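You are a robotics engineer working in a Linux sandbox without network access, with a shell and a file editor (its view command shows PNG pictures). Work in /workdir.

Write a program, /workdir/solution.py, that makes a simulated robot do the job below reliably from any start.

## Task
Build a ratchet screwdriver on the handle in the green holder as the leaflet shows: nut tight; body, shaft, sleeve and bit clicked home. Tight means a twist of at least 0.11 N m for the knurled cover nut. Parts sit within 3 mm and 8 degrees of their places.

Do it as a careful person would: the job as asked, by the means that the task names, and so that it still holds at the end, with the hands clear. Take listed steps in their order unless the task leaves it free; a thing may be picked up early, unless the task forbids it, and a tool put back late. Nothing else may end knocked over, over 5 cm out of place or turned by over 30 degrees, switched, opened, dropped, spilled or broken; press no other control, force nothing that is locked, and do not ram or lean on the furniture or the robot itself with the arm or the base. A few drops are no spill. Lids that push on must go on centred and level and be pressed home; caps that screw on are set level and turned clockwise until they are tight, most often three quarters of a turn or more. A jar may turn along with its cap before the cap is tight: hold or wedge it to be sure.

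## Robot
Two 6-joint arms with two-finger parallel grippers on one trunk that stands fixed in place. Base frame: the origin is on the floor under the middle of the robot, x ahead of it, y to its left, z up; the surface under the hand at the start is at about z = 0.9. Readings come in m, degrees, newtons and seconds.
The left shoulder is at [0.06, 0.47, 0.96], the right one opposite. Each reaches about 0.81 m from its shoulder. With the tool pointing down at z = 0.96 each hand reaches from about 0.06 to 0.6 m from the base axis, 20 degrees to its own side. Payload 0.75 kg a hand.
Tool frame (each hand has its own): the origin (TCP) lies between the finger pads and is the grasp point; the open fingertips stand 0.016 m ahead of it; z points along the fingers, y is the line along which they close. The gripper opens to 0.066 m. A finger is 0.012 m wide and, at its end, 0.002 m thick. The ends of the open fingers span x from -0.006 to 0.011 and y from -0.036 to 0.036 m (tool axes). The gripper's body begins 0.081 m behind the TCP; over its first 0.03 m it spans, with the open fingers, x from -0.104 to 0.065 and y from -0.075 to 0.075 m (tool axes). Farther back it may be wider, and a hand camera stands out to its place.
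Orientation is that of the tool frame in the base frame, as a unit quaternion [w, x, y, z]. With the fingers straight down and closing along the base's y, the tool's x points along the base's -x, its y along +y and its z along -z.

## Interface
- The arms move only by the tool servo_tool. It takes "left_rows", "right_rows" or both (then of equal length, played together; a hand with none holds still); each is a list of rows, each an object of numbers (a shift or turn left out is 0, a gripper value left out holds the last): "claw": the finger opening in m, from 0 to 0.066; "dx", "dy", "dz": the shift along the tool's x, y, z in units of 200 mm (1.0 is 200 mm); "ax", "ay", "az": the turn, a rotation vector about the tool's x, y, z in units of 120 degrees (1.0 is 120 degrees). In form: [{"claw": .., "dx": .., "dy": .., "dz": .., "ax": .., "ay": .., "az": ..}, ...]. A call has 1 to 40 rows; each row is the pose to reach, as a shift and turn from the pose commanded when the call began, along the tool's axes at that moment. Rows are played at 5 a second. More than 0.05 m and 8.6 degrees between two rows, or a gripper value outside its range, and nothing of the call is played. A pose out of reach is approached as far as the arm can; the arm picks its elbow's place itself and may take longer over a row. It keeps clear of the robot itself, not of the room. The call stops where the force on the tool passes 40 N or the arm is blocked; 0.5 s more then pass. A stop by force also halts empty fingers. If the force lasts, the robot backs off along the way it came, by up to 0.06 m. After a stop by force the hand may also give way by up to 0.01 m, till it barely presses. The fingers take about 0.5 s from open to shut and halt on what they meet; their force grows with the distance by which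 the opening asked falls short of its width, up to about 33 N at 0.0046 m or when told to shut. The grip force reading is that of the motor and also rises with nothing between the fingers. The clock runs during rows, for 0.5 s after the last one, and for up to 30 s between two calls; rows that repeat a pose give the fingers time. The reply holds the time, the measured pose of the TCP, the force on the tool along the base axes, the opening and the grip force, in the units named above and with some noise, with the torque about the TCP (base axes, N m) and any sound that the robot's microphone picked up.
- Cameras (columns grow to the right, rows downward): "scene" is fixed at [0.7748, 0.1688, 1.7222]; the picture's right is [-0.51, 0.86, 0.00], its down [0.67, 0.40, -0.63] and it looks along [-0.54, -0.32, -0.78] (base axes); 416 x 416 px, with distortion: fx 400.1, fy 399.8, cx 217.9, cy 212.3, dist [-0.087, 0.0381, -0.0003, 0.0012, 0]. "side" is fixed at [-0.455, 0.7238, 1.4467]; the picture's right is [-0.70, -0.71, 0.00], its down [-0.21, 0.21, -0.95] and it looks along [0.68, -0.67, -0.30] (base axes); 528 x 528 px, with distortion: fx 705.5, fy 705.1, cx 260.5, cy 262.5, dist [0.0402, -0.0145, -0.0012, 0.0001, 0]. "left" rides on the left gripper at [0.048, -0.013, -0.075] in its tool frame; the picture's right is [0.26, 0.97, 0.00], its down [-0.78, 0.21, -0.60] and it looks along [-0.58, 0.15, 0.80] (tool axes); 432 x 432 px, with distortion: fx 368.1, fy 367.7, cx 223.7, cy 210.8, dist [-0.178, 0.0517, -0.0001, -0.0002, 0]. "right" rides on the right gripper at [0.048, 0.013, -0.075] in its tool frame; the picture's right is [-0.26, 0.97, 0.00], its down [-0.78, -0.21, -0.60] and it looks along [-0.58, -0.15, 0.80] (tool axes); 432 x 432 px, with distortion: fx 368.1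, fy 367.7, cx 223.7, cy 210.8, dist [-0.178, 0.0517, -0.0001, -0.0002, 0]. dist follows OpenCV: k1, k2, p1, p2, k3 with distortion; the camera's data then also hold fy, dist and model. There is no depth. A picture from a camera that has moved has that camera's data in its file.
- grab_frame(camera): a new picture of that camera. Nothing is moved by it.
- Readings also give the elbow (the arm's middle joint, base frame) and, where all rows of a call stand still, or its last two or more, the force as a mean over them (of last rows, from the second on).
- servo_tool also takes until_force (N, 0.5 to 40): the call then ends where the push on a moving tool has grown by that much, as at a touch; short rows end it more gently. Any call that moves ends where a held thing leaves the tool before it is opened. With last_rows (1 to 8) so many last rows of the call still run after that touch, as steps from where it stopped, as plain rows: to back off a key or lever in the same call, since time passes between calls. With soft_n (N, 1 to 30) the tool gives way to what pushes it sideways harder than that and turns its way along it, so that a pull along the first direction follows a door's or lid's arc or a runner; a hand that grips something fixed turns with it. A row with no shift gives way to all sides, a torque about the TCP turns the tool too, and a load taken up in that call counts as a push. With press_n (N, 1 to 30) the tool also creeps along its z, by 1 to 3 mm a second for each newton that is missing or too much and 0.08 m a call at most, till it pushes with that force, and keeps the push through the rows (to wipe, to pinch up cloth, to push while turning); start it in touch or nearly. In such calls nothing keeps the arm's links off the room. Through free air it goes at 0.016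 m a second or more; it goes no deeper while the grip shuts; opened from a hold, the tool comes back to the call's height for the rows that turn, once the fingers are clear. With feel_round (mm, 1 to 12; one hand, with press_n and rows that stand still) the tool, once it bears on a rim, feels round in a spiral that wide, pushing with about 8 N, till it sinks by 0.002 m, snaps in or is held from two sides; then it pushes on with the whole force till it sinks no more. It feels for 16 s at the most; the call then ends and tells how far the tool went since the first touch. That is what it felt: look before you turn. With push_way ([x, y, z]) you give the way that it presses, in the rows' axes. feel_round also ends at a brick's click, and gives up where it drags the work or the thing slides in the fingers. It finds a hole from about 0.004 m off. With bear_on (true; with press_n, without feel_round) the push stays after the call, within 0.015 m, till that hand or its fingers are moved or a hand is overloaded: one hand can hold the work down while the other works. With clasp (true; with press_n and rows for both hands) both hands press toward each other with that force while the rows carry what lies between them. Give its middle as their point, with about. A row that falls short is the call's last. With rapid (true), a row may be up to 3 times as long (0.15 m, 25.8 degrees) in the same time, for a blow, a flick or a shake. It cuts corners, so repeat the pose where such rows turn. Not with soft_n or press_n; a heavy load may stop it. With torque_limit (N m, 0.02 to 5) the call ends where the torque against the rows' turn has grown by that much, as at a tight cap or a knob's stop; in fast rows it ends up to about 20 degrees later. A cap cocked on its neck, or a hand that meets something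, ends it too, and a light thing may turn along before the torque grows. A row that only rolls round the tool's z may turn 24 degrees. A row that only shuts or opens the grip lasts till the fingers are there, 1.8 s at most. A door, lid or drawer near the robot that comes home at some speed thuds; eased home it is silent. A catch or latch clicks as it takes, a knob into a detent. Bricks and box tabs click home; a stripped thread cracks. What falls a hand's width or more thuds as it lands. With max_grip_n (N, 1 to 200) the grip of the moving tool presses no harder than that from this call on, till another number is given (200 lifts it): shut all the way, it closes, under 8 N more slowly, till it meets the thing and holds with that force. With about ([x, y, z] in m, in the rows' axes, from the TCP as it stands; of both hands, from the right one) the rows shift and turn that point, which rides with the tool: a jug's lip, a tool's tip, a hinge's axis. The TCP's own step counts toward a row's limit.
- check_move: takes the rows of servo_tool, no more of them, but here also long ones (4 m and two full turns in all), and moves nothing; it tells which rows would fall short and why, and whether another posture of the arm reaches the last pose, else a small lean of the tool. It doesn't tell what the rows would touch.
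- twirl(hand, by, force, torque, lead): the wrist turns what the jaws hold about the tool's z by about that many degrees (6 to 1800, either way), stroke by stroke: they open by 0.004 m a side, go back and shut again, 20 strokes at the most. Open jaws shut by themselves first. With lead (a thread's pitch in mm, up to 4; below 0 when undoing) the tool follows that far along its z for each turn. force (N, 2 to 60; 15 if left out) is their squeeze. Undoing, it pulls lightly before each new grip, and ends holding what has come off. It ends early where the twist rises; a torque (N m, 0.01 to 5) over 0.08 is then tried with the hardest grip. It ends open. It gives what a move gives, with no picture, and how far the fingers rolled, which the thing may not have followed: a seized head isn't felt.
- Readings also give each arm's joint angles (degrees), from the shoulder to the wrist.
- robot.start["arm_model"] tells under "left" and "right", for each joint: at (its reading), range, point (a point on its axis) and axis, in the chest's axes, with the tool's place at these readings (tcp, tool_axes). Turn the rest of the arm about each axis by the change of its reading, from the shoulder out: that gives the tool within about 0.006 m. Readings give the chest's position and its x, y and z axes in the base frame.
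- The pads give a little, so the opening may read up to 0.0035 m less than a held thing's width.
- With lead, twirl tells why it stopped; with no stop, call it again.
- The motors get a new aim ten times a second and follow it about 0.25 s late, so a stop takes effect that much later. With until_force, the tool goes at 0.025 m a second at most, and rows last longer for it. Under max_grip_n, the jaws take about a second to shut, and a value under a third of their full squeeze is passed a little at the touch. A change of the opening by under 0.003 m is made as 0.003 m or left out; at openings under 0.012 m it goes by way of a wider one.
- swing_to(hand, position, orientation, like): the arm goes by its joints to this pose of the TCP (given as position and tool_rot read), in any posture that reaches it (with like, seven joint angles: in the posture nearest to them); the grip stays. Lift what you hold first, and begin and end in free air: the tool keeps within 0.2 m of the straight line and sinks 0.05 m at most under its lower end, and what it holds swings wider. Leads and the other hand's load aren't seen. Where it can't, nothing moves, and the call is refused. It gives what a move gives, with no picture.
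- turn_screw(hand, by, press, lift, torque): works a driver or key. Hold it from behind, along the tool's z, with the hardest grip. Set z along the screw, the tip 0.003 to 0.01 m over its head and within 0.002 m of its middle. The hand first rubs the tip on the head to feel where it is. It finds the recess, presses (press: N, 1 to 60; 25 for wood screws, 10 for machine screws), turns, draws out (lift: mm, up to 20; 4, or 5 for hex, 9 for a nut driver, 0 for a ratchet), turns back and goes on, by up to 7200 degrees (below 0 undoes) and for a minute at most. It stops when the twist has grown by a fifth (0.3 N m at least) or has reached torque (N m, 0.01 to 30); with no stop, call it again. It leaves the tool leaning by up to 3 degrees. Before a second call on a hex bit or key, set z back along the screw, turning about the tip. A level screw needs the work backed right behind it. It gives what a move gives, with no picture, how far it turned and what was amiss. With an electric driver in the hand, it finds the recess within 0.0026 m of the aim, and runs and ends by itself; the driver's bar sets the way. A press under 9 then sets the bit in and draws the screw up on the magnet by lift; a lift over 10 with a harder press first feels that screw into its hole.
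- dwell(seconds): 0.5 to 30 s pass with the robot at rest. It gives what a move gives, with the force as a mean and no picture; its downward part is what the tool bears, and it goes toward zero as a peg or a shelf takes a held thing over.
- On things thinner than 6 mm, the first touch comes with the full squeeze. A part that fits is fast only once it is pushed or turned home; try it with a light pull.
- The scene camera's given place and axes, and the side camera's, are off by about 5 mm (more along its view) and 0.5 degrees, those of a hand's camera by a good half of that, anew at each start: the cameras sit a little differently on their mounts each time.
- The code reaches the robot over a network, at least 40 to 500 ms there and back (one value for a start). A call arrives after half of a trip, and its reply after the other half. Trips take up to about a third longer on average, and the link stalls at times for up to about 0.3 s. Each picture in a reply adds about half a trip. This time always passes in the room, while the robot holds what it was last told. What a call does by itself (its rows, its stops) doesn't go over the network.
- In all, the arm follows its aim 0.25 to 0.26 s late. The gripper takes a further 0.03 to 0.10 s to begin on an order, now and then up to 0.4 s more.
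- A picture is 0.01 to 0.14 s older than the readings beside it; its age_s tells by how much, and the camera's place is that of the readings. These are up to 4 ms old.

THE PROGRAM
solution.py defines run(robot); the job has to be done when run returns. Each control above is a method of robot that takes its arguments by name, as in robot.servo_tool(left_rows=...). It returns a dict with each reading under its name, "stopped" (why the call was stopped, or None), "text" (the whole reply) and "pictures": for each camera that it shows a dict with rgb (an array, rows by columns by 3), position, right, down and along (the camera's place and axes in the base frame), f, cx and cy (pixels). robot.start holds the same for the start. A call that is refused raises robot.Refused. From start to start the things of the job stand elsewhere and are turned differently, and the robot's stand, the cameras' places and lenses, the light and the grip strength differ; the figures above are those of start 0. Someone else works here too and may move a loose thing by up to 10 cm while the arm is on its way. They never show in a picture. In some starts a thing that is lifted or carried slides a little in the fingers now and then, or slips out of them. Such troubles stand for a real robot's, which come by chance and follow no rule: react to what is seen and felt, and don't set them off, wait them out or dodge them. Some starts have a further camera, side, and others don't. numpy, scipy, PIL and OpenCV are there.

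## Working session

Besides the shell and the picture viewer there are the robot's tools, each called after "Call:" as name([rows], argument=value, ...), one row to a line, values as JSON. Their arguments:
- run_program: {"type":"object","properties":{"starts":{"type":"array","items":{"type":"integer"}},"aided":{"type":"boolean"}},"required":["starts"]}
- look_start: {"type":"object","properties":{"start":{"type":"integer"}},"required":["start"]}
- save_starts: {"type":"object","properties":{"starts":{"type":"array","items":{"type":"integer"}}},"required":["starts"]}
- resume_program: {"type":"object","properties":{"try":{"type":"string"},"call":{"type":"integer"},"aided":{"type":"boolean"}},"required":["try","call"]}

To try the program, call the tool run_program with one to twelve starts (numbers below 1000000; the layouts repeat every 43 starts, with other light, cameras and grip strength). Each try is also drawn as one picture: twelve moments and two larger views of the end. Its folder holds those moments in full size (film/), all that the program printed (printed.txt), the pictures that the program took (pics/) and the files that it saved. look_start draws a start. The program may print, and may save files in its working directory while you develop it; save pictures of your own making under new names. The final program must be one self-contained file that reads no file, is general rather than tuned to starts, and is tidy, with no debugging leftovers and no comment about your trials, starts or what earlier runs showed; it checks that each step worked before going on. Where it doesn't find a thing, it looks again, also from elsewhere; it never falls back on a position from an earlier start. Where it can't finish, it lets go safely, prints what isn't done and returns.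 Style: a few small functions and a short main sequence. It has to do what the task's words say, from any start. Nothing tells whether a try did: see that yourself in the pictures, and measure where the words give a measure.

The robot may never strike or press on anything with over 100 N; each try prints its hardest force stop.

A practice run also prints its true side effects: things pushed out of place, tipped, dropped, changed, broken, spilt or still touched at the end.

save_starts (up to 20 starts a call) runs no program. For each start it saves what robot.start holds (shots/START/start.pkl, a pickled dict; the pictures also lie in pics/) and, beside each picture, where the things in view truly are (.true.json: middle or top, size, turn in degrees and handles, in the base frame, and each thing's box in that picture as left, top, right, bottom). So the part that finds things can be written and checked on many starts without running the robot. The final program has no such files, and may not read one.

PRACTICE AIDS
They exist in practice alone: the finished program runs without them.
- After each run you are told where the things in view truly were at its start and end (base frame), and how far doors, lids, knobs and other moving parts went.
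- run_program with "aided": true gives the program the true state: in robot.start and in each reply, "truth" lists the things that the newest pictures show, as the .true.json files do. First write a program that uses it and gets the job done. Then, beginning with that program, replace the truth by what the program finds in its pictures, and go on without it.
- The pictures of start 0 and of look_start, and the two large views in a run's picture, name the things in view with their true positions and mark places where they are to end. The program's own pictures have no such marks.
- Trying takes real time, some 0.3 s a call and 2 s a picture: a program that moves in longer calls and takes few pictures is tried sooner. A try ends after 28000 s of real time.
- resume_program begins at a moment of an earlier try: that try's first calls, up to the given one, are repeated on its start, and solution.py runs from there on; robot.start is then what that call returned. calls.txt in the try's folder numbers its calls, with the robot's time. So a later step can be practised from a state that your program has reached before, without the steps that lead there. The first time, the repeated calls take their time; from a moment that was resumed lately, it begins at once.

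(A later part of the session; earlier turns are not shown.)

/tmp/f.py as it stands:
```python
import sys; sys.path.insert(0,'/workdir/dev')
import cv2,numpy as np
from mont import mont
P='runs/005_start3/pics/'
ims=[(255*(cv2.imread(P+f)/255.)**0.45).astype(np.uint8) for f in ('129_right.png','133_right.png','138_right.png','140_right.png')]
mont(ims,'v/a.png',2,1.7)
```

```bash
cd /workdir; cat src/b_vis.py src/c_mod.py
```

```text
# ---------------------------------------------------------------- shapes, and fitting them to pictures

def polygon(radius, z, count=20, start=0):
    angles = start * DEG + np.arange(count) * 2 * np.pi / count
    return np.c_[radius * np.cos(angles), radius * np.sin(angles), np.full(count, z)]


def hexagon(flats, z):
    return polygon(flats / np.sqrt(3), z, 6, 30)


def oblong(x, y, z):
    return np.array([[x, y, z], [-x, y, z], [-x, -y, z], [x, -y, z]], float)


class Shape:
    """The edges of a rigid thing, the convex blocks that it fills and the holes in their tops."""

    def __init__(self):
        self.lines, self.rings, self.walls, self.blocks, self.holes = [], [], [], [], []

    def path(self, points):
        self.lines += list(zip(points[:-1] * MM, points[1:] * MM))
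        return self

    def loop(self, points):
        return self.path(np.r_[points, points[:1]])

    def ring(self, radius, z, at=(0, 0)):
        self.rings.append((radius * MM, np.array([*at, z]) * MM))
        return self

    def block(self, *points):
        self.blocks.append(np.unique(ConvexHull(np.vstack(points) * MM).equations.round(7), axis=0))
        return self

    def hole(self, mouth):
        self.holes.append((ConvexHull(mouth[:, :2] * MM).equations, mouth[0, 2] * MM))
        return self

    def cylinder(self, radius, low, high):
        self.walls.append((radius * MM, low * MM, high * MM))
        return self.block(polygon(radius, low), polygon(radius, high))

    def prism(self, low, high):
        self.lines += list(zip(low * MM, high * MM))
        return self.block(low, high)

    def edges(self, eye, step):
        """Points along the edges and the outline as seen from eye, and the edges' directions."""
        points, ways, lines = [np.zeros((0, 3))], [np.zeros((0, 3))], list(self.lines)
        for radius, low, high in self.walls:
            if radius < np.hypot(*eye[:2]):
                for a in np.arctan2(eye[1], eye[0]) + np.arccos(radius / np.hypot(*eye[:2])) * np.array([1, -1]):
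                    lines.append(tuple(np.array([radius * np.cos(a), radius * np.sin(a), z]) for z in (low, high)))
        for a, b in lines:
            count = int(np.clip(np.linalg.norm(b - a) / step, 1, 60))
            points.append(a + np.outer((np.arange(count) + 0.5) / count, b - a))
            ways.append(np.tile((b - a) / np.linalg.norm(b - a), (count, 1)))
        for radius, middle in self.rings:
            circle = polygon(1, 0, int(np.clip(2 * np.pi * radius / step, 10, 72)))
            points.append(circle * radius + middle)
            ways.append(circle[:, [1, 0, 2]] * [-1, 1, 0])
        return np.vstack(points), np.vstack(ways)

    def hides(self, eye, points, margin):
        hidden = np.zeros(len(points), bool)
        for planes in self.blocks:
            a, b = planes[:, :3] @ eye + planes[:, 3] - margin, points @ planes[:, :3].T + planes[:, 3] - margin
            cut = a / np.where(a == b, 1, a - b)
            enter, leave = np.where((a > 0) & (b <= 0), cut, 0).max(1), np.where((a <= 0) & (b > 0), cut, 1).min(1)
            hidden |= ~((a > 0) & (b > 0)).any(1) & (enter < leave)
        for sides, z in self.holes:
            mouth = points + (eye - points) * ((z - points[:, 2]) / (eye[2] - points[:, 2]))[:, None]
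            inside = [(p[:, :2] @ sides[:, :2].T + sides[:, 2]).max(1) < 0.1 * MM for p in (points, mouth)]
            hidden &= ~((points[:, 2] < z) & inside[0] & inside[1] & (eye[2] > z))
        return hidden

    def distance(self, points):
        """Roughly how far outside the shape each point lies."""
        return np.min([(points @ planes[:, :3].T + planes[:, 3]).max(1) for planes in self.blocks], axis=0)


class Picture:
    def __init__(self, data):
        self.rgb, self.size = data['rgb'], len(data['rgb'])
        self.lens = np.array([[data['f'], 0, data['cx']], [0, data['fy'], data['cy']], [0, 0, 1]])
        self.distortion = np.asarray(data['dist'], float)
        axes = np.array([data['right'], data['down'], data['along']]).T
        self.pose = frame(data['position'], Rotation.from_matrix(axes).as_matrix())
        self.smooth = cv2.GaussianBlur(self.rgb.astype(np.float32) + 25, (0, 0), 0.7)
        self.free, self.maps = np.ones((self.size, self.size), bool), {}

    def pixels(self, points):
        x, y = (points[..., k] / np.maximum(points[..., 2], 1e-3) for k in (0, 1))
        k1, k2, p1, p2, _ = self.distortion
        r2 = np.minimum(x * x + y * y, 2)
        gain = 1 + r2 * (k1 + r2 * k2)
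        gain += 2 * (p1 * y + p2 * x)
        return np.stack([x * gain + p2 * r2, y * gain + p1 * r2], -1) * self.lens.diagonal()[:2] + self.lens[:2, 2]

    def rays(self, pixels):
        flat = cv2.undistortPointsIter(np.asarray(pixels, float).reshape(-1, 1, 2), self.lens, self.distortion,
                                       None, None, (3, 20, 1e-6))[:, 0]
        return np.c_[flat, np.ones(len(flat))]

    def colours(self, pixels):
        pixels = pixels.astype(np.float32)
        return cv2.remap(self.smooth, pixels[..., 0], pixels[..., 1], cv2.INTER_LINEAR, borderMode=cv2.BORDER_REPLICATE)

    def outline(self, shapes, spacing=4):
        """The edge points in view of [(shape, pose in the camera)]: owners, places, pixels and normals."""
        found = []
        for k, (shape, pose) in enumerate(shapes):
            eye = inv(pose)[:3, 3]
            points, ways = shape.edges(eye, spacing * np.linalg.norm(eye) / self.lens[0, 0])
            placed = apply(pose, points)
            pixels = self.pixels(placed)
            along = self.pixels(apply(pose, points + ways * 1e-4)) - pixels
            length = np.linalg.norm(along, axis=1) + 1e-9
            ok = (pixels > 3).all(1) & (pixels < self.size - 4).all(1) & (length * placed[:, 2] > 2.5e-5 * self.lens[0, 0])
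            ok &= placed[:, 2] > 0.02
            for other, where in shapes:
                if ok.any():
                    margin = -0.2 * MM if other.lines or other.rings else 0.8 * MM
                    ok[ok] = ~other.hides(inv(where)[:3, 3], apply(inv(where), placed[ok]), margin)
            found.append((np.full(ok.sum(), k), placed[ok], pixels[ok], (along[:, ::-1] * [1, -1] / length[:, None])[ok]))
        return [np.concatenate(column) for column in zip(*found)]

    def cover(self, shapes):
        """Leaves what [(shape, pose in the camera)] fill out of the ratings."""
        cells = np.mgrid[1:self.size:3, 1:self.size:3].T
        far, taken = self.rays(cells) * 3, False
        for shape, pose in shapes:
            taken |= shape.hides(inv(pose)[:3, 3], apply(inv(pose), far), 1.2 * MM)
        taken = cv2.resize(np.float32(taken).reshape(cells.shape[:2]), self.free.shape)
        self.free, self.maps = self.free & (taken == 0), {}

    def rate(self, pixels, normals, blur):
        """How well each set of pixels lies on edges with these normals, give or take blur pixels."""
        if blur not in self.maps:
            light = cv2.GaussianBlur(np.log(self.smooth), (0, 0), 0.3 + blur / 6)
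            gx, gy, maps = cv2.Sobel(light, -1, 1, 0) / 8, cv2.Sobel(light, -1, 0, 1) / 8, []
            for c, s, _ in polygon(1, 0, 16)[:8]:
                edge = np.maximum(np.linalg.norm(gx * c + gy * s, axis=2) - np.linalg.norm(gx * s - gy * c, axis=2), 0)
                edge = cv2.dilate(np.float32(edge / (edge + 0.04) * self.free), np.ones((blur // 2 * 2 + 1,) * 2))
                edge = cv2.GaussianBlur(edge, (0, 0), blur * 0.6) - 0.7 * cv2.GaussianBlur(edge, (0, 0), 4 + 2 * blur)
                maps.append(np.pad(edge * self.free, 1))
            self.maps[blur] = np.array(maps)
        ways = np.round(np.arctan2(normals[:, 1], normals[:, 0]) * 8 / np.pi).astype(int) % 8
        cells = np.clip(pixels + 1.5, 0, self.size + 1).astype(int)
        return self.maps[blur][ways, cells[..., 1], cells[..., 0]].sum(-1) / (len(ways) + 10)

    def steps(self, pixels, normals, reach):
        """The offsets along the normals of the four strongest colour steps near each pixel, and their trust."""
        offsets = np.arange(-reach - 1.5, reach + 1.6, 0.5)
        line = pixels[:, None] + normals[:, None] * offsets[None, :, None]
        profile = sum(self.colours(line + normals[:, None, ::-1] * [k, -k]) for k in (-1.2, 0, 1.2)) / 3
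        rise, level = profile[:, 2:] - profile[:, :-2], profile[:, 1:-1]
        light = rise.sum(2) / level.sum(2)
        power = np.sqrt(light ** 2 + 2 * ((rise / level - light[..., None]) ** 2).sum(2))
        slope = power * level.mean(2)
        a, b, c = slope[:, :-2], slope[:, 1:-1], slope[:, 2:]
        peaks = np.where((b > a) & (b >= c), power[:, 1:-1], 0)
        places = offsets[2:-2] + np.clip(0.25 * (a - c) / np.minimum(a - 2 * b + c, -1e-9), -1, 1)
        best = np.argsort(-peaks, 1)[:, :4]
        places, peaks = np.take_along_axis(places, best, 1), np.take_along_axis(peaks, best, 1)
        return places, peaks ** 2 / (peaks ** 2 + 0.03 ** 2) * np.sqrt(peaks / (peaks[:, :1] + 1e-9))


def linearised(picture, scene, z):
    """The outline of scene(z): owners, pixels, normals, and how the pixels move with z."""
    shapes = scene(z)
    owners, placed, pixels, normals = picture.outline(shapes)
    slopes = []
    for unit in np.eye(len(z)):
        moves = np.array([pose @ inv(old) for (_, pose), (_, old) in zip(scene(z + 1e-3 * unit), shapes)])[owners]
        slopes.append((picture.pixels(np.einsum('nij,nj->ni', moves[:, :3, :3], placed) + moves[:, :3, 3]) - pixels) / 1e-3)
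    return owners, pixels, normals, np.array(slopes)


def guesses(picture, scene, count):
    """Likely values of z, by rating random ones on ever sharper edges and breeding from the best."""
    _, pixels, normals, slopes = linearised(picture, scene, np.zeros(count))
    if len(pixels) < 8:
        return []
    few, random = slice(0, None, len(pixels) // 200 + 1), np.random.default_rng(0)
    pixels, normals, slopes = pixels[few], normals[few], slopes[:, few]
    scatter = np.median(np.linalg.norm(slopes, axis=(0, 2))) + 0.1
    best, noise = np.zeros((1, count)), 1.2
    for blur in [blur for blur in (12, 7, 4, 2) if blur <= max(scatter, 2)]:
        for _ in range(2):
            z = best[random.integers(len(best), size=1500)] + random.normal(0, noise, (1500, count))
            rates = picture.rate(pixels + np.tensordot(z, slopes, 1), normals, blur) - 0.002 * (z ** 2).sum(1)
            best, noise = z[np.argsort(-rates)[:30]], min(noise * 0.7, 1.2 * blur / scatter)
    return [best[0]]


def refined(picture, scene, z):
    """Lays the outline of scene(z) on the nearest edges. Returns a score, z, the points' owners and their match."""
    for reach in (7, 4, 2.5):
        owners, pixels, normals, slopes = linearised(picture, scene, z)
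        if len(owners) < 8:
            return 0, z, owners, np.zeros(len(owners))
        places, trust = picture.steps(pixels, normals, reach)
        slopes, step = (slopes * normals).sum(2).T, np.zeros(len(z))
        for width in np.geomspace(reach * 0.6, max(0.6, reach * 0.2), 10):
            misses = places - (slopes @ step)[:, None]
            match = trust * np.exp(-0.5 * (misses / width) ** 2)
            weights = match / (match.sum(1, keepdims=True) + 0.2) / max(1.0, width * 1.5) ** 2
            normal = slopes.T @ (slopes * weights.sum(1)[:, None]) + np.eye(len(z))
            step += np.linalg.solve(normal, slopes.T @ (weights * misses).sum(1) - z - step)
        z = z + step
    return (match.max(1).sum() - z @ z / 2) / (len(match) + 5), z, owners, match.max(1)


def fit(picture, scene, spread):
    """Adjusts x, expected near 0 within spread, till the [(shape, pose)] of scene(x) lie on the picture's edges.

    Returns a score, x, and for each edge point its shape's index and how well it is matched."""
    def scaled(z):
        return scene(z * spread)

    starts = [np.zeros(len(spread))] + guesses(picture, scaled, len(spread))
    score, z, owners, match = max((refined(picture, scaled, z) for z in starts), key=lambda result: result[0])
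    return score, z * spread, owners, match


def search(picture, view, shapes, attitudes, spots, blur):
    """The poses, best first, in which a group of [(shape, pose)] suits the picture: these attitudes on these spots."""
    cells = np.clip(picture.pixels(apply(view, spots)) + 1, 0, picture.size + 1).astype(int)
    spots, found = spots[np.pad(picture.free, 1)[cells[:, 1], cells[:, 0]]], []
    tiles = np.round(spots / (0.25 * (inv(view)[2, 3] - TABLE))) @ [1, 100, 0]
    for tile in (spots[tiles == number] for number in np.unique(tiles)):
        for attitude in attitudes:
            base = view @ frame(tile.mean(0)) @ attitude
            _, placed, _, normals = picture.outline([(shape, base @ pose) for shape, pose in shapes], 2 * blur)
            rates = picture.rate(picture.pixels(placed + (tile - tile.mean(0))[:, None] @ view[:3, :3].T), normals, blur)
            found.append((rates.max(), frame(tile[rates.argmax()]) @ attitude))
    return [pose for _, pose in sorted(found, key=lambda entry: -entry[0])]


# ---------------------------------------------------------------- the things

def body_shape():
    shape = Shape().prism(hexagon(12.7, 1), hexagon(12.7, 20)).cylinder(17.3, 20, 23.1).cylinder(15.3, 23.1, 43.2)
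    shape.ring(17.3, 20).ring(17.3, 23.1).ring(15.3, 43.2).ring(14.45, 44).block(polygon(14.4, 44), polygon(14.4, 40))
    slot = np.array([[4.35, 7, 44], [4.35, 12.85, 44], [-4.35, 12.85, 44], [-4.35, 7, 44]])
    for side in ([1, 1, 1], [-1, -1, 1]):
        shape.path(slot * side).path(polygon(8.3, 44, 36, -55)[:12] * side).path(polygon(7.4, 43.1, 36, -50)[:11] * side)
    return shape.hole(polygon(8.3, 44))


def board_shape():
    return Shape().loop(oblong(62, 140, 0)).ring(3.87, 0, (-30, -115)).block(oblong(62, 140, 0), oblong(62, 140, -25))


def holder_shape():
    shape = Shape().loop(oblong(37.55, 49.45, 7.8)).block(oblong(37.5, 49.5, 0), oblong(37.5, 49.5, 7.8))
    shape.cylinder(26.7, 7.8, 63.6).ring(26.7, 7.8).ring(26.7, 63.6).ring(20.35, 63.6)
    return shape.ring(4.1, 11.8, (0, 38.7)).ring(4.1, 11.8, (0, -38.7))


def handle_shape():
    shape = Shape().ring(17.0, 107).loop(hexagon(13.1, 105.5)).hole(polygon(9, 107))
    return shape.block(polygon(14, 47), polygon(14, 99)).block(polygon(17, 101), polygon(17, 107))


def leaflet_shape():
    sheet = np.array([[-95, 210, 6], [-95, -210, 6], [56, -210, 265], [56, 210, 265]], float)
    return Shape().loop(sheet).block(sheet, oblong(96, 210, 0))


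def finger_shape():
    """The finger on the tool's +y side, shut."""
    near, far, thick = np.array([8.8, 0, 16.15]), np.array([-1, -0.1, 15.9]), np.array([0, 1.58, 0])
    inner, back, outer = np.array([18.7, 5.66, -36]), np.array([-22.95, 6, -45]), np.array([18.26, 23.36, -32])
    shape = Shape().path(np.array([inner, near, far, back])).path(np.array([near + thick, outer]))
    shape.block(near, far, near + thick, far + thick, inner, back, outer, [-19, 25, -45])
    return shape.block([(x, y, z) for x, z in ((21, -38), (33, -50), (33, -70), (0, -70), (0, -38)) for y in (5, 50)])


FINGER, FINGER_MASK = finger_shape(), Shape()
FINGER_MASK.blocks = FINGER.blocks

SHAPES = {
    'body': body_shape(),
    'bush': Shape().cylinder(7, 0.3, 11.7).ring(7, 0.3).ring(6.65, 12).ring(4.9, 12).ring(4.33, 11).hole(polygon(4.9, 12)),
    'pawl': Shape().prism(oblong(4, 2.5, 1), oblong(4, 2.5, 26)).loop(oblong(4, 2.5, 26)),
    'gear': Shape().cylinder(4, 0.8, 9).cylinder(6.95, 9, 17).cylinder(5.56, 17, 30.7).ring(6.95, 9).ring(6.95, 17)
    .ring(5.15, 31).loop(hexagon(6.6, 29.9)).hole(polygon(4.8, 31)),
    'collar': Shape().cylinder(19, 0, 13).ring(19, 0).ring(19, 13).ring(16.6, 13).ring(15.72, 11.9).ring(15.72, 0.8)
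    .hole(polygon(16.6, 13)),
    'nut': Shape().cylinder(19.4, 0, 15).ring(19.4, 0).ring(18.74, 18).ring(7.07, 18).ring(6.1, 16.85)
    .block(polygon(18.7, 18), polygon(18.7, 14)).hole(polygon(7.07, 18)),
    'shaft': Shape().prism(hexagon(6.35, 1), hexagon(6.35, 12)).cylinder(5.5, 12, 14.5).cylinder(4, 14.5, 58.4)
    .cylinder(5.3, 60, 73.2).ring(5.5, 12).ring(4, 58.4).ring(3.85, 74).ring(3.2, 73.5).hole(polygon(4.4, 74)),
    'magnet': Shape().cylinder(2.95, 0.6, 13.4).ring(2.95, 13.3),
    'sleeve': Shape().cylinder(7.5, 0.3, 28.5).ring(7.5, 0.3).ring(7.5, 28.5).ring(6.3, 30).loop(hexagon(6.6, 29))
    .hole(polygon(4.8, 30)),
    'bit': Shape().prism(hexagon(6.35, 0.5), hexagon(6.35, 14)).loop(hexagon(6.35, 0.3)).cylinder(2.8, 14, 19.5),
}
```

```bash
cd /workdir; cat src/d_hand.py src/x_dbg.py
```

```text
# ---------------------------------------------------------------- the hands

PLAY = np.array([0.11, 1.0, 0.42, 0.17, 0.3, 0.17]) * DEG
STIFFNESS = np.array([2.4, 2.65, 4.5, 0.9, 1.5, 0.15]) / DEG


class Thing:
    """Something rigid, whose pose is kept relative to what carries it."""

    def __init__(self, name, shape, parent, local):
        self.name, self.shape, self.parent, self.local = name, shape, parent, local

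    def pose(self):
        return self.parent.pose() @ self.local if self.parent else self.local

    def root(self):
        return self.parent.root() if isinstance(self.parent, Thing) else self

    def put(self, parent, pose):
        self.parent, self.local = parent, inv(parent.pose()) @ pose if parent else pose


class Hand:
    """One arm: its readings, corrected by what its camera has seen, and moves that allow for the joints' friction."""

    def __init__(self, robot, side):
        self.robot, self.side, self.reply = robot, side, robot.start
        self.aim = self.reading()
        self.offsets, self.doubt = np.zeros(6), 4
        self.sag, self.play = np.array([0, 1.25, 0.25, 0, 0.1, 0]) * DEG, PLAY.copy()
        across = 1 if side == 'right' else -1
        self.mount = shift(48.25, 12.8 * across, -74.3) @ spin(z=-165.16 * across) @ spin(y=36.65) @ spin(z=-90)

    def read(self, name):
        return self.reply[f'{self.side}_{name}']

    def reading(self):
        return frame(self.read('position'), Rotation.from_quat(np.roll(self.read('tool_rot'), -1)).as_matrix())

    def angles(self):
        return joints(self.side, self.reading())

    def pose(self):
        return forward(self.side, self.angles() + self.offsets)

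    def fingers(self, tool, shape=FINGER_MASK, width=None):
        half = (self.read('gripper_width') if width is None else width) / 2
        return [(shape, tool @ frame([0, half * s, 0], np.diag([1, s, 1]))) for s in (1, -1)]

    def send(self, aims, claw=None, **options):
        for first in range(0, len(aims), 40):
            rows = []
            for aim in aims[first:first + 40]:
                amounts = change(np.eye(4), inv(self.aim) @ aim) / np.repeat([0.2, 120 * DEG], 3)
                rows.append(dict(zip(('dx', 'dy', 'dz', 'ax', 'ay', 'az'), map(float, amounts))))
                if claw is not None:
                    rows[-1]['claw'] = claw * MM
            self.reply = self.robot.servo_tool(**{f'{self.side}_rows': rows}, **options)
            self.aim = aim

    def drive(self, goals, claw=None, learn=True):
        """Through joint angles: each joint is led by its play in the way it turns, and at the end eased again."""
        q0=self.angles()
        ways = np.clip(np.diff([self.angles(), *goals], axis=0) / (0.03 * DEG), -1, 1)
        for k in range(1, len(ways)):
            ways[k] = np.where(ways[k] == 0, ways[k - 1], ways[k])
        aims = [goal - self.sag + way * self.play for goal, way in zip(goals, ways)]
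        aims = [forward(self.side, q) for q in aims + [aims[-1]] * 2 + [goals[-1] - self.sag]]
        self.send([aim for pair in zip([self.aim] + aims, aims) for aim in between(*pair, 48, 8.4)], claw)
        assert abs(self.angles() - goals[-1]).max() < 6 * DEG
        if learn:
            lesson = np.array([0.2, 0.5, 0.25, 0.2, 0.25, 0.2]) * (self.angles() - goals[-1]) * (abs(ways[-1]) == 1)
            DRV.append((self.side,goals[-1],ways[-1],self.sag.copy(),self.play.copy(),self.angles(),q0))
            self.sag += 0.55 * lesson
            self.play = np.clip(self.play - 0.45 * lesson * ways[-1], 0.5 * PLAY, 1.7 * PLAY)

    def move(self, *poses, step=20, claw=None, learn=True):
        """Along straight ways through the poses, turning as the joints would."""
        way = []
        for start, end in zip((self.pose(), *poses), poses):
            first, last = joints(self.side, start), joints(self.side, end)
            count = int(max(np.linalg.norm(end[:3, 3] - start[:3, 3]) / MM, 4 * abs(last - first).max() / DEG) / step) + 1
            for share in np.arange(1, count + 1) / count:
                place, axes = start[:3, 3] * (1 - share) + end[:3, 3] * share, forward(self.side, first + (last - first) * share)
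                way.append(joints(self.side, frame(place, axes[:3, :3])) - self.offsets)
        self.drive(way, claw, learn)

    def levers(self, point):
        """How far a point of the tool moves for each joint's turn."""
        q = self.angles() + self.offsets
        return np.array([(forward(self.side, q + 1e-5 * unit) - forward(self.side, q)) @ point[:, 3] / 1e-5
                         for unit in np.eye(6)])[:, :3]

    def swing(self, pose):
        """Through free air to a pose; this also makes sure where the arm is told to be."""
        rotation = np.roll(Rotation.from_matrix(pose[:3, :3]).as_quat(), 1)
        self.reply = self.robot.swing_to(hand=self.side, position=pose[:3, 3].tolist(), orientation=rotation.tolist())
        self.aim = pose

    def settle(self, goal, point, within, slack=1):
        """Brings a point of the tool to its goal: within so many mm sideways, and slack mm in height.

        The joints stick and slip, so the last bit is tried with the wrist alone, from a run-up, till it fits."""
        for count in range(20):
            miss, levers = change(self.pose() @ point, goal @ point), self.levers(point)[[1, 3, 4]]
            turns = np.linalg.solve(levers.T, miss[:3])
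            misses = abs(turns) * np.linalg.norm(levers, axis=1) / MM
            needed = misses > np.array([slack, within, within]) * max(1, count / 10)
            if misses[1:].max() > 3 or misses[0] > 5 or np.linalg.norm(miss[3:]) > 1.3 * DEG:
                self.move(goal)
            elif needed.any():
                run_up = -np.sign(turns) * np.array([0, 0.7, 0.7]) * DEG * (abs(turns) < 0.4 * DEG)
                self.drive([self.angles() + step * needed @ np.eye(6)[[1, 3, 4]] for step in (run_up, run_up, turns)])
            else:
                break
        CNT.append(count)
        if count>9: log('      settle',count,fmt(miss))

    def above(self, goal, point):
        return (self.pose() @ point - goal @ point)[2, 3] / MM

    def dip(self, goal, point):
        """Down by the shoulder alone, so that no other joint slips, to the goal's height or till held up."""
        per_mm = np.eye(6)[1] * MM / np.linalg.norm(self.levers(point)[1])
        for extra in (0, 1.5, 3):
            rest = self.above(goal, point)
            if rest > 0.5:
                self.drive([self.angles() + per_mm * (rest + extra) * share for share in (0.3, 0.6, 1)], learn=False)

    def enter(self, goal, point):
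        """Lines up a point of the tool so that the shoulder alone takes it through its goal, and does so."""
        per_mm = np.eye(6)[1] * MM / np.linalg.norm(self.levers(point)[1])
        self.settle(forward(self.side, joints(self.side, goal) - 4 * per_mm), point, 0.3, 2)
        self.dip(shift(z=-2) @ goal, point)

    def sink(self, goal, point):
        """Straight down in short stages to the goal or till held up; returns how many mm are left."""
        extra = 0
        while (rest := self.above(goal, point)) > 0.8 and extra < 7:
            self.move(shift(z=max(rest - 5, 0) - extra) @ goal, step=2, learn=False)
            extra = 0 if rest - self.above(goal, point) > 1 else extra + 2.5
        return rest

    def press(self, point, force):
        """Pushes straight down with a point of the tool, each joint led by its share of the load, and eases again."""
        rest = self.angles() - self.sag
        load = -self.levers(point)[:, 2] * force / STIFFNESS + np.eye(6)[1] * self.play
        self.send([forward(self.side, rest + load * share) for share in (0.2, 0.4, 0.6, 0.8, 1, 1, 1, 1)])
        heard = self.reply['text']
        log('      press',force,((self.angles()-self.sag-rest)/DEG).round(2),globals()['force'](self))
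        rest = self.angles() - self.sag
        self.send([forward(self.side, rest + load * share) for share in (0.6, 0.3, 0)])
        return heard

    def grip(self, opening, force=200):
        self.send([self.aim] * 2, opening, max_grip_n=force)
        return self.read('gripper_width') / MM

    def snap(self):
        self.last = self.robot.grab_frame(camera=self.side)
        return Picture(self.last['pictures'][self.side])


import pickle, os
LOGF = open('log.txt', 'w')
np.set_printoptions(suppress=True, linewidth=200)
def log(*a): print(*a, file=LOGF, flush=True)
def fmt(v): return '[' + ' '.join(f'{a:.1f}' for a in np.r_[np.asarray(v[:3]) / MM, np.asarray(v[3:]) / DEG]) + ']'
def draw(pic, shapes, name, scale=2):
    im = cv2.resize((255 * (pic.rgb[..., ::-1] / 255.) ** .75).astype(np.uint8), None, fx=scale, fy=scale, interpolation=cv2.INTER_CUBIC)
    for p in pic.outline(shapes, 3)[2]: cv2.circle(im, tuple(np.round(((p + .5) * scale - .5) * 16).astype(int)), 11, (0, 0, 255), -1, cv2.LINE_AA, 4)
    cv2.imwrite(name + '.jpg', im)
N=[0]; SHOTS=[]; WORD={'body':'ratchet body','bush':'bush','pawl':'pawl','gear':'gear','collar':'collar','nut':'cover nut','shaft':'shaft','magnet':'magnet','sleeve':'sleeve','bit':'head bit'}
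def tru(r,name):
    w=WORD.get(name.split('_')[0].rstrip('12'),name)
    return ' | '.join(f"{t['centre'][:2]} y{t['yaw']:.0f} t{t['tilt']} z{t['foot_top_z']}" for t in r.get('truth',[]) if w in t['name'])
def trace(h,pic,scene,things,loose,x,sd,o,m,name):
    N[0]+=1; draw(pic,scene,f'{N[0]:03d}{name}')
    SHOTS.append((name,h.side,h.last['pictures'][h.side],[(t.name,s[1]) for t,s in zip(things,scene)],h.mount,h.read('gripper_width')))
    log('   look',N[0],name,fmt(x[:6]),'all %.2f'%m.mean(),*[f'{t.name}:{m[o==things.index(t)].mean():.2f}/{(o==things.index(t)).sum()} '+fmt(x[6+6*k:12+6*k]) for k,t in enumerate(loose) if (o==things.index(t)).any() and t.name!='handle'],'H',*[fmt(change(shift(z=8),t.local)) for t in things if t.name=='handle'],'TRUE',tru(h.last,name))
def force(h): return ' '.join(map(str,(list(h.read('wrist_force')),list(h.read('torque')),h.read('gripper_width'),h.reply['stopped'] or '',*[l for l in h.reply['text'].split('\n') if not l.startswith(('left','right','chest','clock'))])))
REC=[]; DRV=[]; CNT=[]
_send=Hand.send
def _rec(self,aims,claw=None,**o):
    q0=self.angles(); _send(self,aims,claw,**o)
    REC.append((self.side,q0,joints(self.side,self.aim),self.angles(),np.r_[self.read('wrist_force'),self.read('torque')],self.read('gripper_width'),self.reply['clock']))
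Hand.send=_rec

class Counted:
    def __init__(s,r): s.r=r; s.n=0; s.start=r.start; s.Refused=r.Refused
    def __getattr__(s,k):
        def f(**a): s.n+=1; return getattr(s.r,k)(**a)
        return f
def save(name,robot,hands,things):
    pickle.dump(([{k:v for k,v in h.__dict__.items() if k not in('robot','last')} for h in hands],[(t.name,getattr(t.parent,'name',getattr(t.parent,'side',None)),t.local) for t in things],robot.n),open(f'state_{name}.pkl','wb')); log('SAVED',name,'call',robot.n)
def load(path,robot,hands,things):
    H,T,robot.n=pickle.load(open(path,'rb')); by={**{t.name:t for t in things},**{h.side:h for h in hands},None:None}
    for h,d in zip(hands,H): h.__dict__.update(d)
    for n,p,l in T: by[n].parent,by[n].local=by[p],l
```

```bash
cd /workdir; cat src/e_work.py src/e_set.py src/e_res.py
```

```text
# ---------------------------------------------------------------- looking

TIP = shift(3.9, 0, 16)
UNITS = np.repeat([MM, DEG], 3)


def calibrate(hand):
    """Finds how the camera sits on its mount from the fingers in its first picture."""
    picture = Picture(hand.robot.start['pictures'][hand.side])
    x = fit(picture, lambda x: hand.fingers(inv(hand.mount @ nudged(np.eye(4), x)), FINGER),
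            np.array([2, 2, 4, 0.25, 0.25, 0.25]) * UNITS, (30, 20, 12, 6, 4, 2.5))[0]
    hand.mount = hand.mount @ nudged(np.eye(4), x)


def look(hand, things, doubt, loose={}, name=''):
    """Corrects the hand's pose (off by about doubt mm) and that of the loose things {thing: spread} by a picture.

    Returns how well each thing's edges are matched."""
    picture, tool, masks = hand.snap(), hand.pose(), hand.fingers(inv(hand.mount))
    loose = {**loose, **{thing: [0.2, 0.2, 0.02, 0.4, 0.4, 0.7] for thing in things if thing.name == 'handle'}}

    def locals_(x):
        nudges = (nudged(np.eye(4), amounts) for amounts in x[6:].reshape(-1, 6))
        return {thing: TIP @ nudge @ inv(TIP) @ thing.local if thing.parent is hand else thing.local @ nudge
                for thing, nudge in zip(loose, nudges)}

    def scene(x):
        moved, hand_pose = locals_(x), nudged(tool, x[:6])
        view = inv(hand_pose @ hand.mount)

        def placed(thing):
            if not isinstance(thing, Thing):
                return np.eye(4) if thing is None else hand_pose if thing is hand else thing.pose()
            return placed(thing.parent) @ moved.get(thing, thing.local)
        return [(thing.shape, view @ placed(thing)) for thing in things] + masks

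    spread = np.concatenate([np.repeat([doubt, doubt ** 1.4 / 4], 3), *loose.values()]) * np.tile(UNITS, 1 + len(loose))
    reaches = [reach for reach in (30, 20, 12, 8, 4, 2.5) if reach <= 8 * max(doubt, 0.5)]
    x, sd, owners, match = fit(picture, scene, spread, reaches)
    trace(hand, picture, scene(x), things, loose, x, sd, owners, match, name)
    for thing, local in locals_(x).items():
        thing.local = local
    hand.offsets = joints(hand.side, nudged(tool, x[:6])) - hand.angles()
    return {thing: match[owners == k].sum() / ((owners == k).sum() + 3) for k, thing in enumerate(things)}


# ---------------------------------------------------------------- planning

GRIPPER = Shape().block(oblong(85, 75, -81) - [20, 0, 0], oblong(85, 75, -200) - [20, 0, 0])
GRIPPER.block(oblong(18, 30, -66) + [50, 0, 0], oblong(18, 30, -81) + [50, 0, 0])


def cloud(things):
    return np.vstack([apply(thing.pose(), thing.shape.edges(np.array([1.0, 0, 0]), 3 * MM)[0]) for thing in things])


def clearance(hand, tool, opening, points):
    """The room in mm between the hand and the points, less an allowance that grows away from the fingertips."""
    points = apply(inv(tool), points)
    gaps = [shape.distance(apply(inv(pose), points))
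            for shape, pose in [(GRIPPER, np.eye(4))] + hand.fingers(np.eye(4), width=opening * MM)]
    return (np.min(gaps, axis=0) - 0.06 * np.linalg.norm(points - TIP[:3, 3], axis=1)).min() / MM


def strain(side, tool):
    """How awkward a pose is for the arm; 100 and more is too awkward."""
    _, _, elbow, twist, pitch, roll = joints(side, shift(z=20) @ tool) / DEG
    beyond = max(42 - elbow, 20 - pitch, pitch - 120, abs(roll) - 160, abs(twist) - 150, elbow - 165)
    return max(0, 62 - elbow) + 0.05 * abs(roll) + 0.1 * abs(twist) + (100 + 10 * beyond if beyond > 0 else 0)


def plan(hand, part, sources, targets, things):
    """The easiest way to take the part at one of the sources to one of the targets: cost, grasp, source, target."""
    points, options = cloud([thing for thing in things if thing is not part]), []
    for heading in range(0, 360, part.grip_step):
        for lean in range(0, 41, 5):
            grasp = shift(z=part.grip_height + 5 * np.sin(lean * DEG)) @ pointing(heading, lean) @ inv(TIP)
            ends = [[(strain(hand.side, pose @ grasp), pose) for pose in poses] for poses in (sources, targets)]
            options += [(abs(lean - 8) + a + b, grasp, source, target) for a, source in ends[0] for b, target in ends[1]]
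    best = (np.inf,)
    for cost, grasp, source, target in sorted(options, key=lambda option: option[0]):
        if cost >= best[0]:
            break
        room = min(clearance(hand, pose @ grasp, part.width + extra, points) for pose, extra in ((source, 12), (target, 6)))
        cost += 30 * max(0, 1.5 - room)
        if cost < best[0]:
            best = cost, grasp, source, target
    return best


def within_reach(side, pose, elbow=38):
    """The pose, leaning out as far as the arm needs to reach it."""
    lean = np.r_[0, 0, 0, turn([0, 0, bearing(side, pose[:3, 3]) * DEG])[:, 1] * -2 * DEG]
    for _ in range(30):
        if joints(side, pose)[2] < elbow * DEG:
            pose = nudged(pose, lean)
    return pose


# ---------------------------------------------------------------- moving things

def travel(hand, goal, things, claw=None, learn=True):
    """Up, across and down, clear of the things on the way."""
    start, points = hand.pose(), cloud([thing for thing in things if thing.parent is not hand])
    way = np.linspace(start[:2, 3], goal[:2, 3], 12)
    near = np.linalg.norm(points[:, None, :2] - way, axis=2).min(1) < 0.1
    below = max([20 * MM] + [start[2, 3] - cloud([thing])[:, 2].min() for thing in things if thing.parent is hand])
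    height = points[near, 2].max(initial=TABLE + 0.06) + below + 15 * MM
    raised = [within_reach(hand.side, frame([0, 0, max(0, height - pose[2, 3])]) @ pose) for pose in (start, goal)]
    hand.move(*raised, goal, claw=claw, learn=learn)


def pick(hand, part, grasp, things):
    travel(hand, shift(z=32) @ part.pose() @ grasp, things, claw=part.width + 14)
    standing = {part: [0.7, 0.7, 0.2, 0.5, 0.5, 2]}
    assert look(hand, things, hand.doubt, standing, part.name + '_hover')[part] > .3
    hand.doubt = 2
    hand.move(shift(z=16) @ part.pose() @ grasp)
    hand.settle(shift(z=16) @ part.pose() @ grasp, TIP, 1.5, 3)
    hand.move(part.pose() @ grasp, step=6)
    look(hand, things, 0.7, standing, part.name + '_at')
    hand.settle(part.pose() @ grasp, TIP, 0.5)
    pose, tool = part.pose(), hand.pose()
    width = hand.grip(0)
    log('  grip', round(width,1))
    part.put(hand, pose)
    part.local[1, 3] -= (part.local @ shift(z=part.grip_height))[1, 3]
    hand.move(shift(z=25) @ hand.pose(), step=5)


HELD = [0.7, 0.2, 0.7, 0.5, 2, 2]


def lower(hand, part, target, mouth, things, exact=True):
    """Brings the held part down to target(), its foot passing a hole's mouth so many mm above that."""
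    def tool(height):
        return target() @ shift(z=height) @ inv(part.local)

    travel(hand, tool(mouth + 14), things)
    look(hand, things, hand.doubt, {part: HELD}, part.name + '_over')
    hand.doubt = 2
    hand.move(tool(mouth + 5))
    look(hand, things, 0.7, {part: np.array(HELD) / 3}, part.name + '_near')
    if exact: hand.enter(tool(mouth), part.local)
    else: hand.dip(tool(mouth-1.5), part.local)
    log('  entered', fmt(change(target() @ shift(z=mouth), part.pose())), force(hand))


def release(hand, part, parent):
    pose = part.pose()
    hand.grip(part.width + 6)
    part.put(parent, pose)
    hand.move(shift(z=25) @ hand.pose(), step=6)


def push_home(hand, part, opening, things):
    """Presses on the part's top with the lower corner of the fingertips till it clicks."""
    corner, top = shift(8.8, 0, 16), shift(z=part.height)
    tool = within_reach(hand.side, frame((part.pose() @ top)[:3, 3]) @ pointing(60, 3) @ inv(corner), 58)
    tool = frame((part.pose() @ top)[:3, 3], tool[:3, :3]) @ inv(corner)
    hand.move(shift(z=20) @ tool)
    hand.move(shift(z=6) @ tool, claw=opening)
    look(hand, things, 1.5, {part: [0.3, 0.3, 2, 0.5, 0.5, 1]}, part.name + '_push')
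    hand.enter(frame((part.pose() @ top)[:3, 3], tool[:3, :3]) @ inv(corner), corner)
    for force in (12, 18, 23, 27):
        if 'heard' in hand.press(corner, force):
            break
    hand.move(shift(z=25) @ hand.pose(), step=6)
#        board seat, assembly z, symmetry, grip height, width, grip step, mouth
SPEC={'body':((30,100,-20),(0,0,-20),180,32,30.6,15,20),'bush':((-30,110,0),(0,0,4),30,6,14,15,20),'pawl1':((-30,65,-9),(0,10,4),180,16,5,180,20),'pawl2':((-30,20,-9),(0,-10,4),180,16,5,180,20),
 'gear':((30,40,-9),(0,0,7),60,22,11.1,15,15),'collar':((30,-58,0),(0,0,3.1),360,3,38,15,20),'nut':((30,-116,0),(0,0,16.1),30,5,38.8,15,8),'shaft':((30,-10,-12),(0,0,26),60,62,10.6,15,12),
 'magnet':((-30,-25,-4),(0,0,88),30,7,5.9,15,12),'sleeve':((-30,-70,0),(0,0,86),60,18,15,15,14)}
def setup(robot):
    T={t['name']:t for t in robot.start['truth']}
    b=T['beige parts board']; board=Thing('board',board_shape(),None,frame([*b['centre'][:2],.925])@spin(z=b['yaw']+90))
    P={}
    for n,s in SPEC.items():
        p=P[n]=Thing(n,SHAPES[n.rstrip('12')],board,shift(*s[0])); p.height=dict(body=44,bush=12,pawl=27,gear=31,collar=13,nut=18,shaft=74,magnet=14,sleeve=30)[n.rstrip('12')]; p.seat=shift(z=107)@shift(*s[1]); p.symmetry,p.grip_height,p.width,p.grip_step,p.mouth=s[2:]
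    holder=Thing('holder',holder_shape(),None,frame([*T['bare screwdriver handle']['centre'][:2],.9])); handle=Thing('handle',handle_shape(),holder,shift(z=8))
    L,R=Hand(robot,'left'),Hand(robot,'right'); calibrate(L); calibrate(R)
    return board,P,holder,handle,L,R
def rest(h): return frame([.3,.42 if h.side=='left' else -.42,1.15])@pointing(0,0)
def park(h,things): travel(h,rest(h),things,learn=False)
def turns(pose,step): return [pose@spin(z=a) for a in range(0,360,step)]
def desc(h,grasp,pose): return (joints(h.side,pose@grasp)/DEG).round(0)
def fetch(L,R,p,board,handle,things,depth):
    goals=turns(handle.pose()@p.seat@shift(z=depth),p.symmetry)
    cost,grasp,src,tgt=plan(R,p,[p.pose()],goals,things); log(p.name,'direct',round(cost),desc(R,grasp,src),desc(R,grasp,tgt))
    if cost>60:
        stand=shift(-30,-115,-8) if p.name=='shaft' else shift(-24,-129,0)
        cost,grasp,src,tgt=plan(R,p,turns(board.pose()@stand,30),goals,things); log('  from stand',round(cost),desc(R,grasp,src),desc(R,grasp,tgt))
        c2,g2,s2,t2=plan(L,p,[p.pose()],turns(src,p.symmetry),things); log('  left',round(c2),desc(L,g2,s2),desc(L,g2,t2))
        park(R,things); pick(L,p,g2,things)
        lower(L,p,lambda:t2,-stand[2,3]/MM,things,p.name=='shaft')
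        if p.name=='shaft': L.sink(shift(z=-6)@t2@inv(p.local),p.local)
        if p.name=='shaft': log('  down',fmt(change(t2,p.pose())),force(L))
        release(L,p,board); p.local[2,3]=stand[2,3]; p.local[:3,:3]=spin(z=yaw(p.local))[:3,:3]
        look(L,things,1,{p:[.7,.7,.5,1,1,2]},p.name+'_staged')
        park(L,things)
        cost,grasp,src,tgt=plan(R,p,[p.pose()],goals,things); log('  again',round(cost),desc(R,grasp,src),desc(R,grasp,tgt))
    pick(R,p,grasp,things)
    return inv(handle.pose())@tgt@shift(z=-depth)

def fit_part(L,R,p,board,handle,things,depth):
    n=p.name; seat=fetch(L,R,p,board,handle,things,depth); tgt=lambda:handle.pose()@seat
    lower(R,p,tgt,p.mouth,things)
    R.sink(shift(y=np.sign(seat[1,3].round(3))*.8)@tgt()@shift(z=depth)@inv(p.local),p.local); log('  down',fmt(change(tgt(),p.pose())),force(R))
    release(R,p,handle); p.local=seat
    look(R,things,1,{p:[.4,.4,3,.7,.7,2]},n+'_left')
    if n in('body','shaft','sleeve'):
        push_home(R,p,21 if n=='body' else 0,things); p.local=seat; look(R,things,1,{p:[.4,.4,3,.7,.7,2]},n+'_pushed')
def resumed(robot,done):
    st=pickle.load(open('/workdir/shots/3/start.pkl','rb'))
    r=robot.dwell(seconds=.5); robot.start={**st,**r,'pictures':st['pictures'],'left_gripper_width':.066,'right_gripper_width':.066}
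    robot.start['truth']=[{'name':'beige parts board','centre':[.362,.0953,.912],'yaw':-90},{'name':'bare screwdriver handle','centre':[.373,-.17,.96]}]
    board,P,holder,handle,L,R=setup(robot); things=[board,holder,handle]+list(P.values())
    L.reply=R.reply=r
    for n in done: P[n].parent,P[n].local=handle,P[n].seat
    return board,P,holder,handle,L,R,things
```

```bash
cd /workdir; cat src/mk.sh; ls old/src1; cat dev/gs.py dev/common.py; for f in e20 e21 e22; do echo "== $f"; cat old/src1/$f.py; done 2>/dev/null | cut -c1-260
```

```text
cd /workdir/src; cat a_geo.py b_vis.py c_mod.py d_hand.py x_dbg.py "$@" > ../solution.py; python -c "import ast;ast.parse(open('../solution.py').read())"
a_geo.py
b_vis.py
c_mod.py
d_hand.py
e10.py
e11.py
e12.py
e13.py
e14.py
e15.py
e16.py
e17.py
e18.py
e19.py
e20.py
e21.py
e22.py
e_base.py
e_res.py
e_set.py
e_work.py
mk.sh
x_dbg.py
from common import *; from libx import *
SEAT={'body':(30,100,-20),'bush':(-30,110,0),'pawl1':(-30,65,-9),'pawl2':(-30,20,-9),'gear':(30,40,-9),'collar':(30,-58,0),'nut':(30,-116,0),'shaft':(30,-10,-12),'magnet':(-30,-25,-4),'sleeve':(-30,-70,0)}
BOARD=[(board_shape(),np.eye(4))]+[(SHAPES[n.rstrip('12')],shift(*p)) for n,p in SEAT.items()]
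HOLD=[(holder_shape(),np.eye(4)),(handle_shape(),shift(z=8))]
def grid(x0,x1,y0,y1,z,step): return np.mgrid[x0:x1:step,y0:y1:step,z:z+step/2:step].reshape(3,-1).T
def locate(pic,shapes,atts,spots,blur):
    view=inv(pic.pose); res=[]
    for pose in search(pic,view,shapes,atts,spots,blur)[:4]:
        sc,x,o,m=fit(pic,lambda x:[(s,view@pose@nudged(np.eye(4),x)@p) for s,p in shapes],np.array([4,4,4,.5,.5,2])*np.repeat([MM,DEG],3))
        res.append((sc,len(o),pose@nudged(np.eye(4),x)))
    return res
if __name__=='__main__':
  ims=[]
  for s in map(int,sys.argv[1:]):
    G=pickle.load(open(f'/workdir/runs/029_start{s}/g.pkl','rb')); pic=Picture(G[0][1]); T={t['name']:t for g in G for t in g[5]}; sh=[]
    for name,shapes,atts,z in (('bare screwdriver handle',HOLD,[spin(z=a) for a in (-20,0,20)],.9),('beige parts board',BOARD,[spin(z=a) for a in range(-60,61,5)],.925)):
        t0=time.time(); r=locate(pic,shapes,atts,grid(.25,.62,-.45,.35,z,.006),2); c=np.array(T[name]['centre'][:2])
        print(s,name[:5],'%.1fs'%(time.time()-t0),*[f'{a:.2f}/{n} {((p[:2,3]-c)/MM).round(0)} {yaw(p)-90-T[name]["yaw"]:.0f} |' for a,n,p in r])
        sh+=[(a,inv(pic.pose)@max(r,key=lambda r:r[0])[2]@b) for a,b in shapes]
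    ims.append(drawn(pic,sh,1.15,str(s)))
  sheet(ims,4)
import sys,pickle,json,glob,time; sys.path.insert(0,'/workdir/dev')
import cv2, numpy as np
np.set_printoptions(suppress=True,linewidth=200)
def truth(s):
    T={}
    for f in glob.glob(f'/workdir/shots/{s}/pics/*.true.json'):
        d=json.load(open(f))
        for t in (d if isinstance(d,list) else d.get('things',d.get('truth'))): T[t['name']]=t
    return lambda w:next((t for n,t in T.items() if w in n),None)
def start(s): return pickle.load(open(f'/workdir/shots/{s}/start.pkl','rb'))
def drawn(pic,shapes,scale=2,text=''):
    im=cv2.resize((255*(pic.rgb[...,::-1]/255.)**.75).astype(np.uint8),None,fx=scale,fy=scale,interpolation=cv2.INTER_CUBIC)
    if shapes:
        for p in pic.outline(shapes,3)[2]: cv2.circle(im,tuple(np.round(((p+.5)*scale-.5)*16).astype(int)),11,(0,0,255),-1,cv2.LINE_AA,4)
    cv2.putText(im,text,(3,14),0,.5,(0,255,255),1); return im
def sheet(ims,cols,f='/workdir/v/a.png'):
    ims=list(ims)+[ims[0]*0]*(-len(ims)%cols); cv2.imwrite(f,np.vstack([np.hstack(ims[i:i+cols]) for i in range(0,len(ims),cols)]))
== e20
def run(robot):
    robot=Counted(robot)
    board,P,holder,handle,L,R,things=resumed(robot,[])
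    rep=R.reply
    load('/workdir/runs/025_start3/state_tight.pkl',robot,(L,R),things); robot.n=477
    L.reply=R.reply=rep
    P['nut'].parent,P['nut'].local=handle,shift(z=107+18); handle.local=shift(z=8)@spin(z=-4)
    R.move(shift(z=25)@R.pose()); look(R,things,2,{P['gear']:[.2,.2,.2,.3,.3,5]},'gear_top'); log(yaw(P['gear'].pose()))
    for n,depth in (('shaft',3),('magnet',4),('sleeve',3)):
        fit_part(L,R,P[n],board,handle,things,depth); save(n,robot,(L,R),things)
== e21
def run(robot):
    robot=Counted(robot)
    board,P,holder,handle,L,R,things=resumed(robot,[])
    rep=R.reply
    load('/workdir/runs/026_start3/state_sleeve.pkl',robot,(L,R),things); robot.n=601
    L.reply=R.reply=rep
    R.move(shift(z=25)@R.pose(),claw=50)
    c=np.array([.356,-.079,.9])
    for k,(h,l,z,d) in enumerate(((80,0,.05,0),(80,-20,.03,.0),(30,0,.03,0),(130,0,.03,0))):
        travel(R,frame(c+[0,0,z])@pointing(h,l),things); look(R,things,3,{},'bit%d'%k)
    pickle.dump(SHOTS,open('shots.pkl','wb'))
== e22
def run(robot):
    L,R=Hand(robot,'left'),Hand(robot,'right'); calibrate(L); calibrate(R)
    L.swing(frame([.27,.17,1.27])@pointing(-90,68)); out=[]
    for k,(p,h,l) in enumerate((((.27,-.15,1.13),0,0),((.27,-.15,1.13),90,0),((.27,-.15,1.13),-90,0),((.27,-.08,1.24),90,90),((.36,-.15,1.2),0,75))):
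        R.swing(frame(p)@pointing(h,l)); R.grip(30)
        pic=L.snap(); out.append((L.last['pictures']['left'],L.pose()@L.mount,R.pose(),R.read('gripper_width'),R.read('elbow')))
    pickle.dump(out,open('g.pkl','wb'))
```

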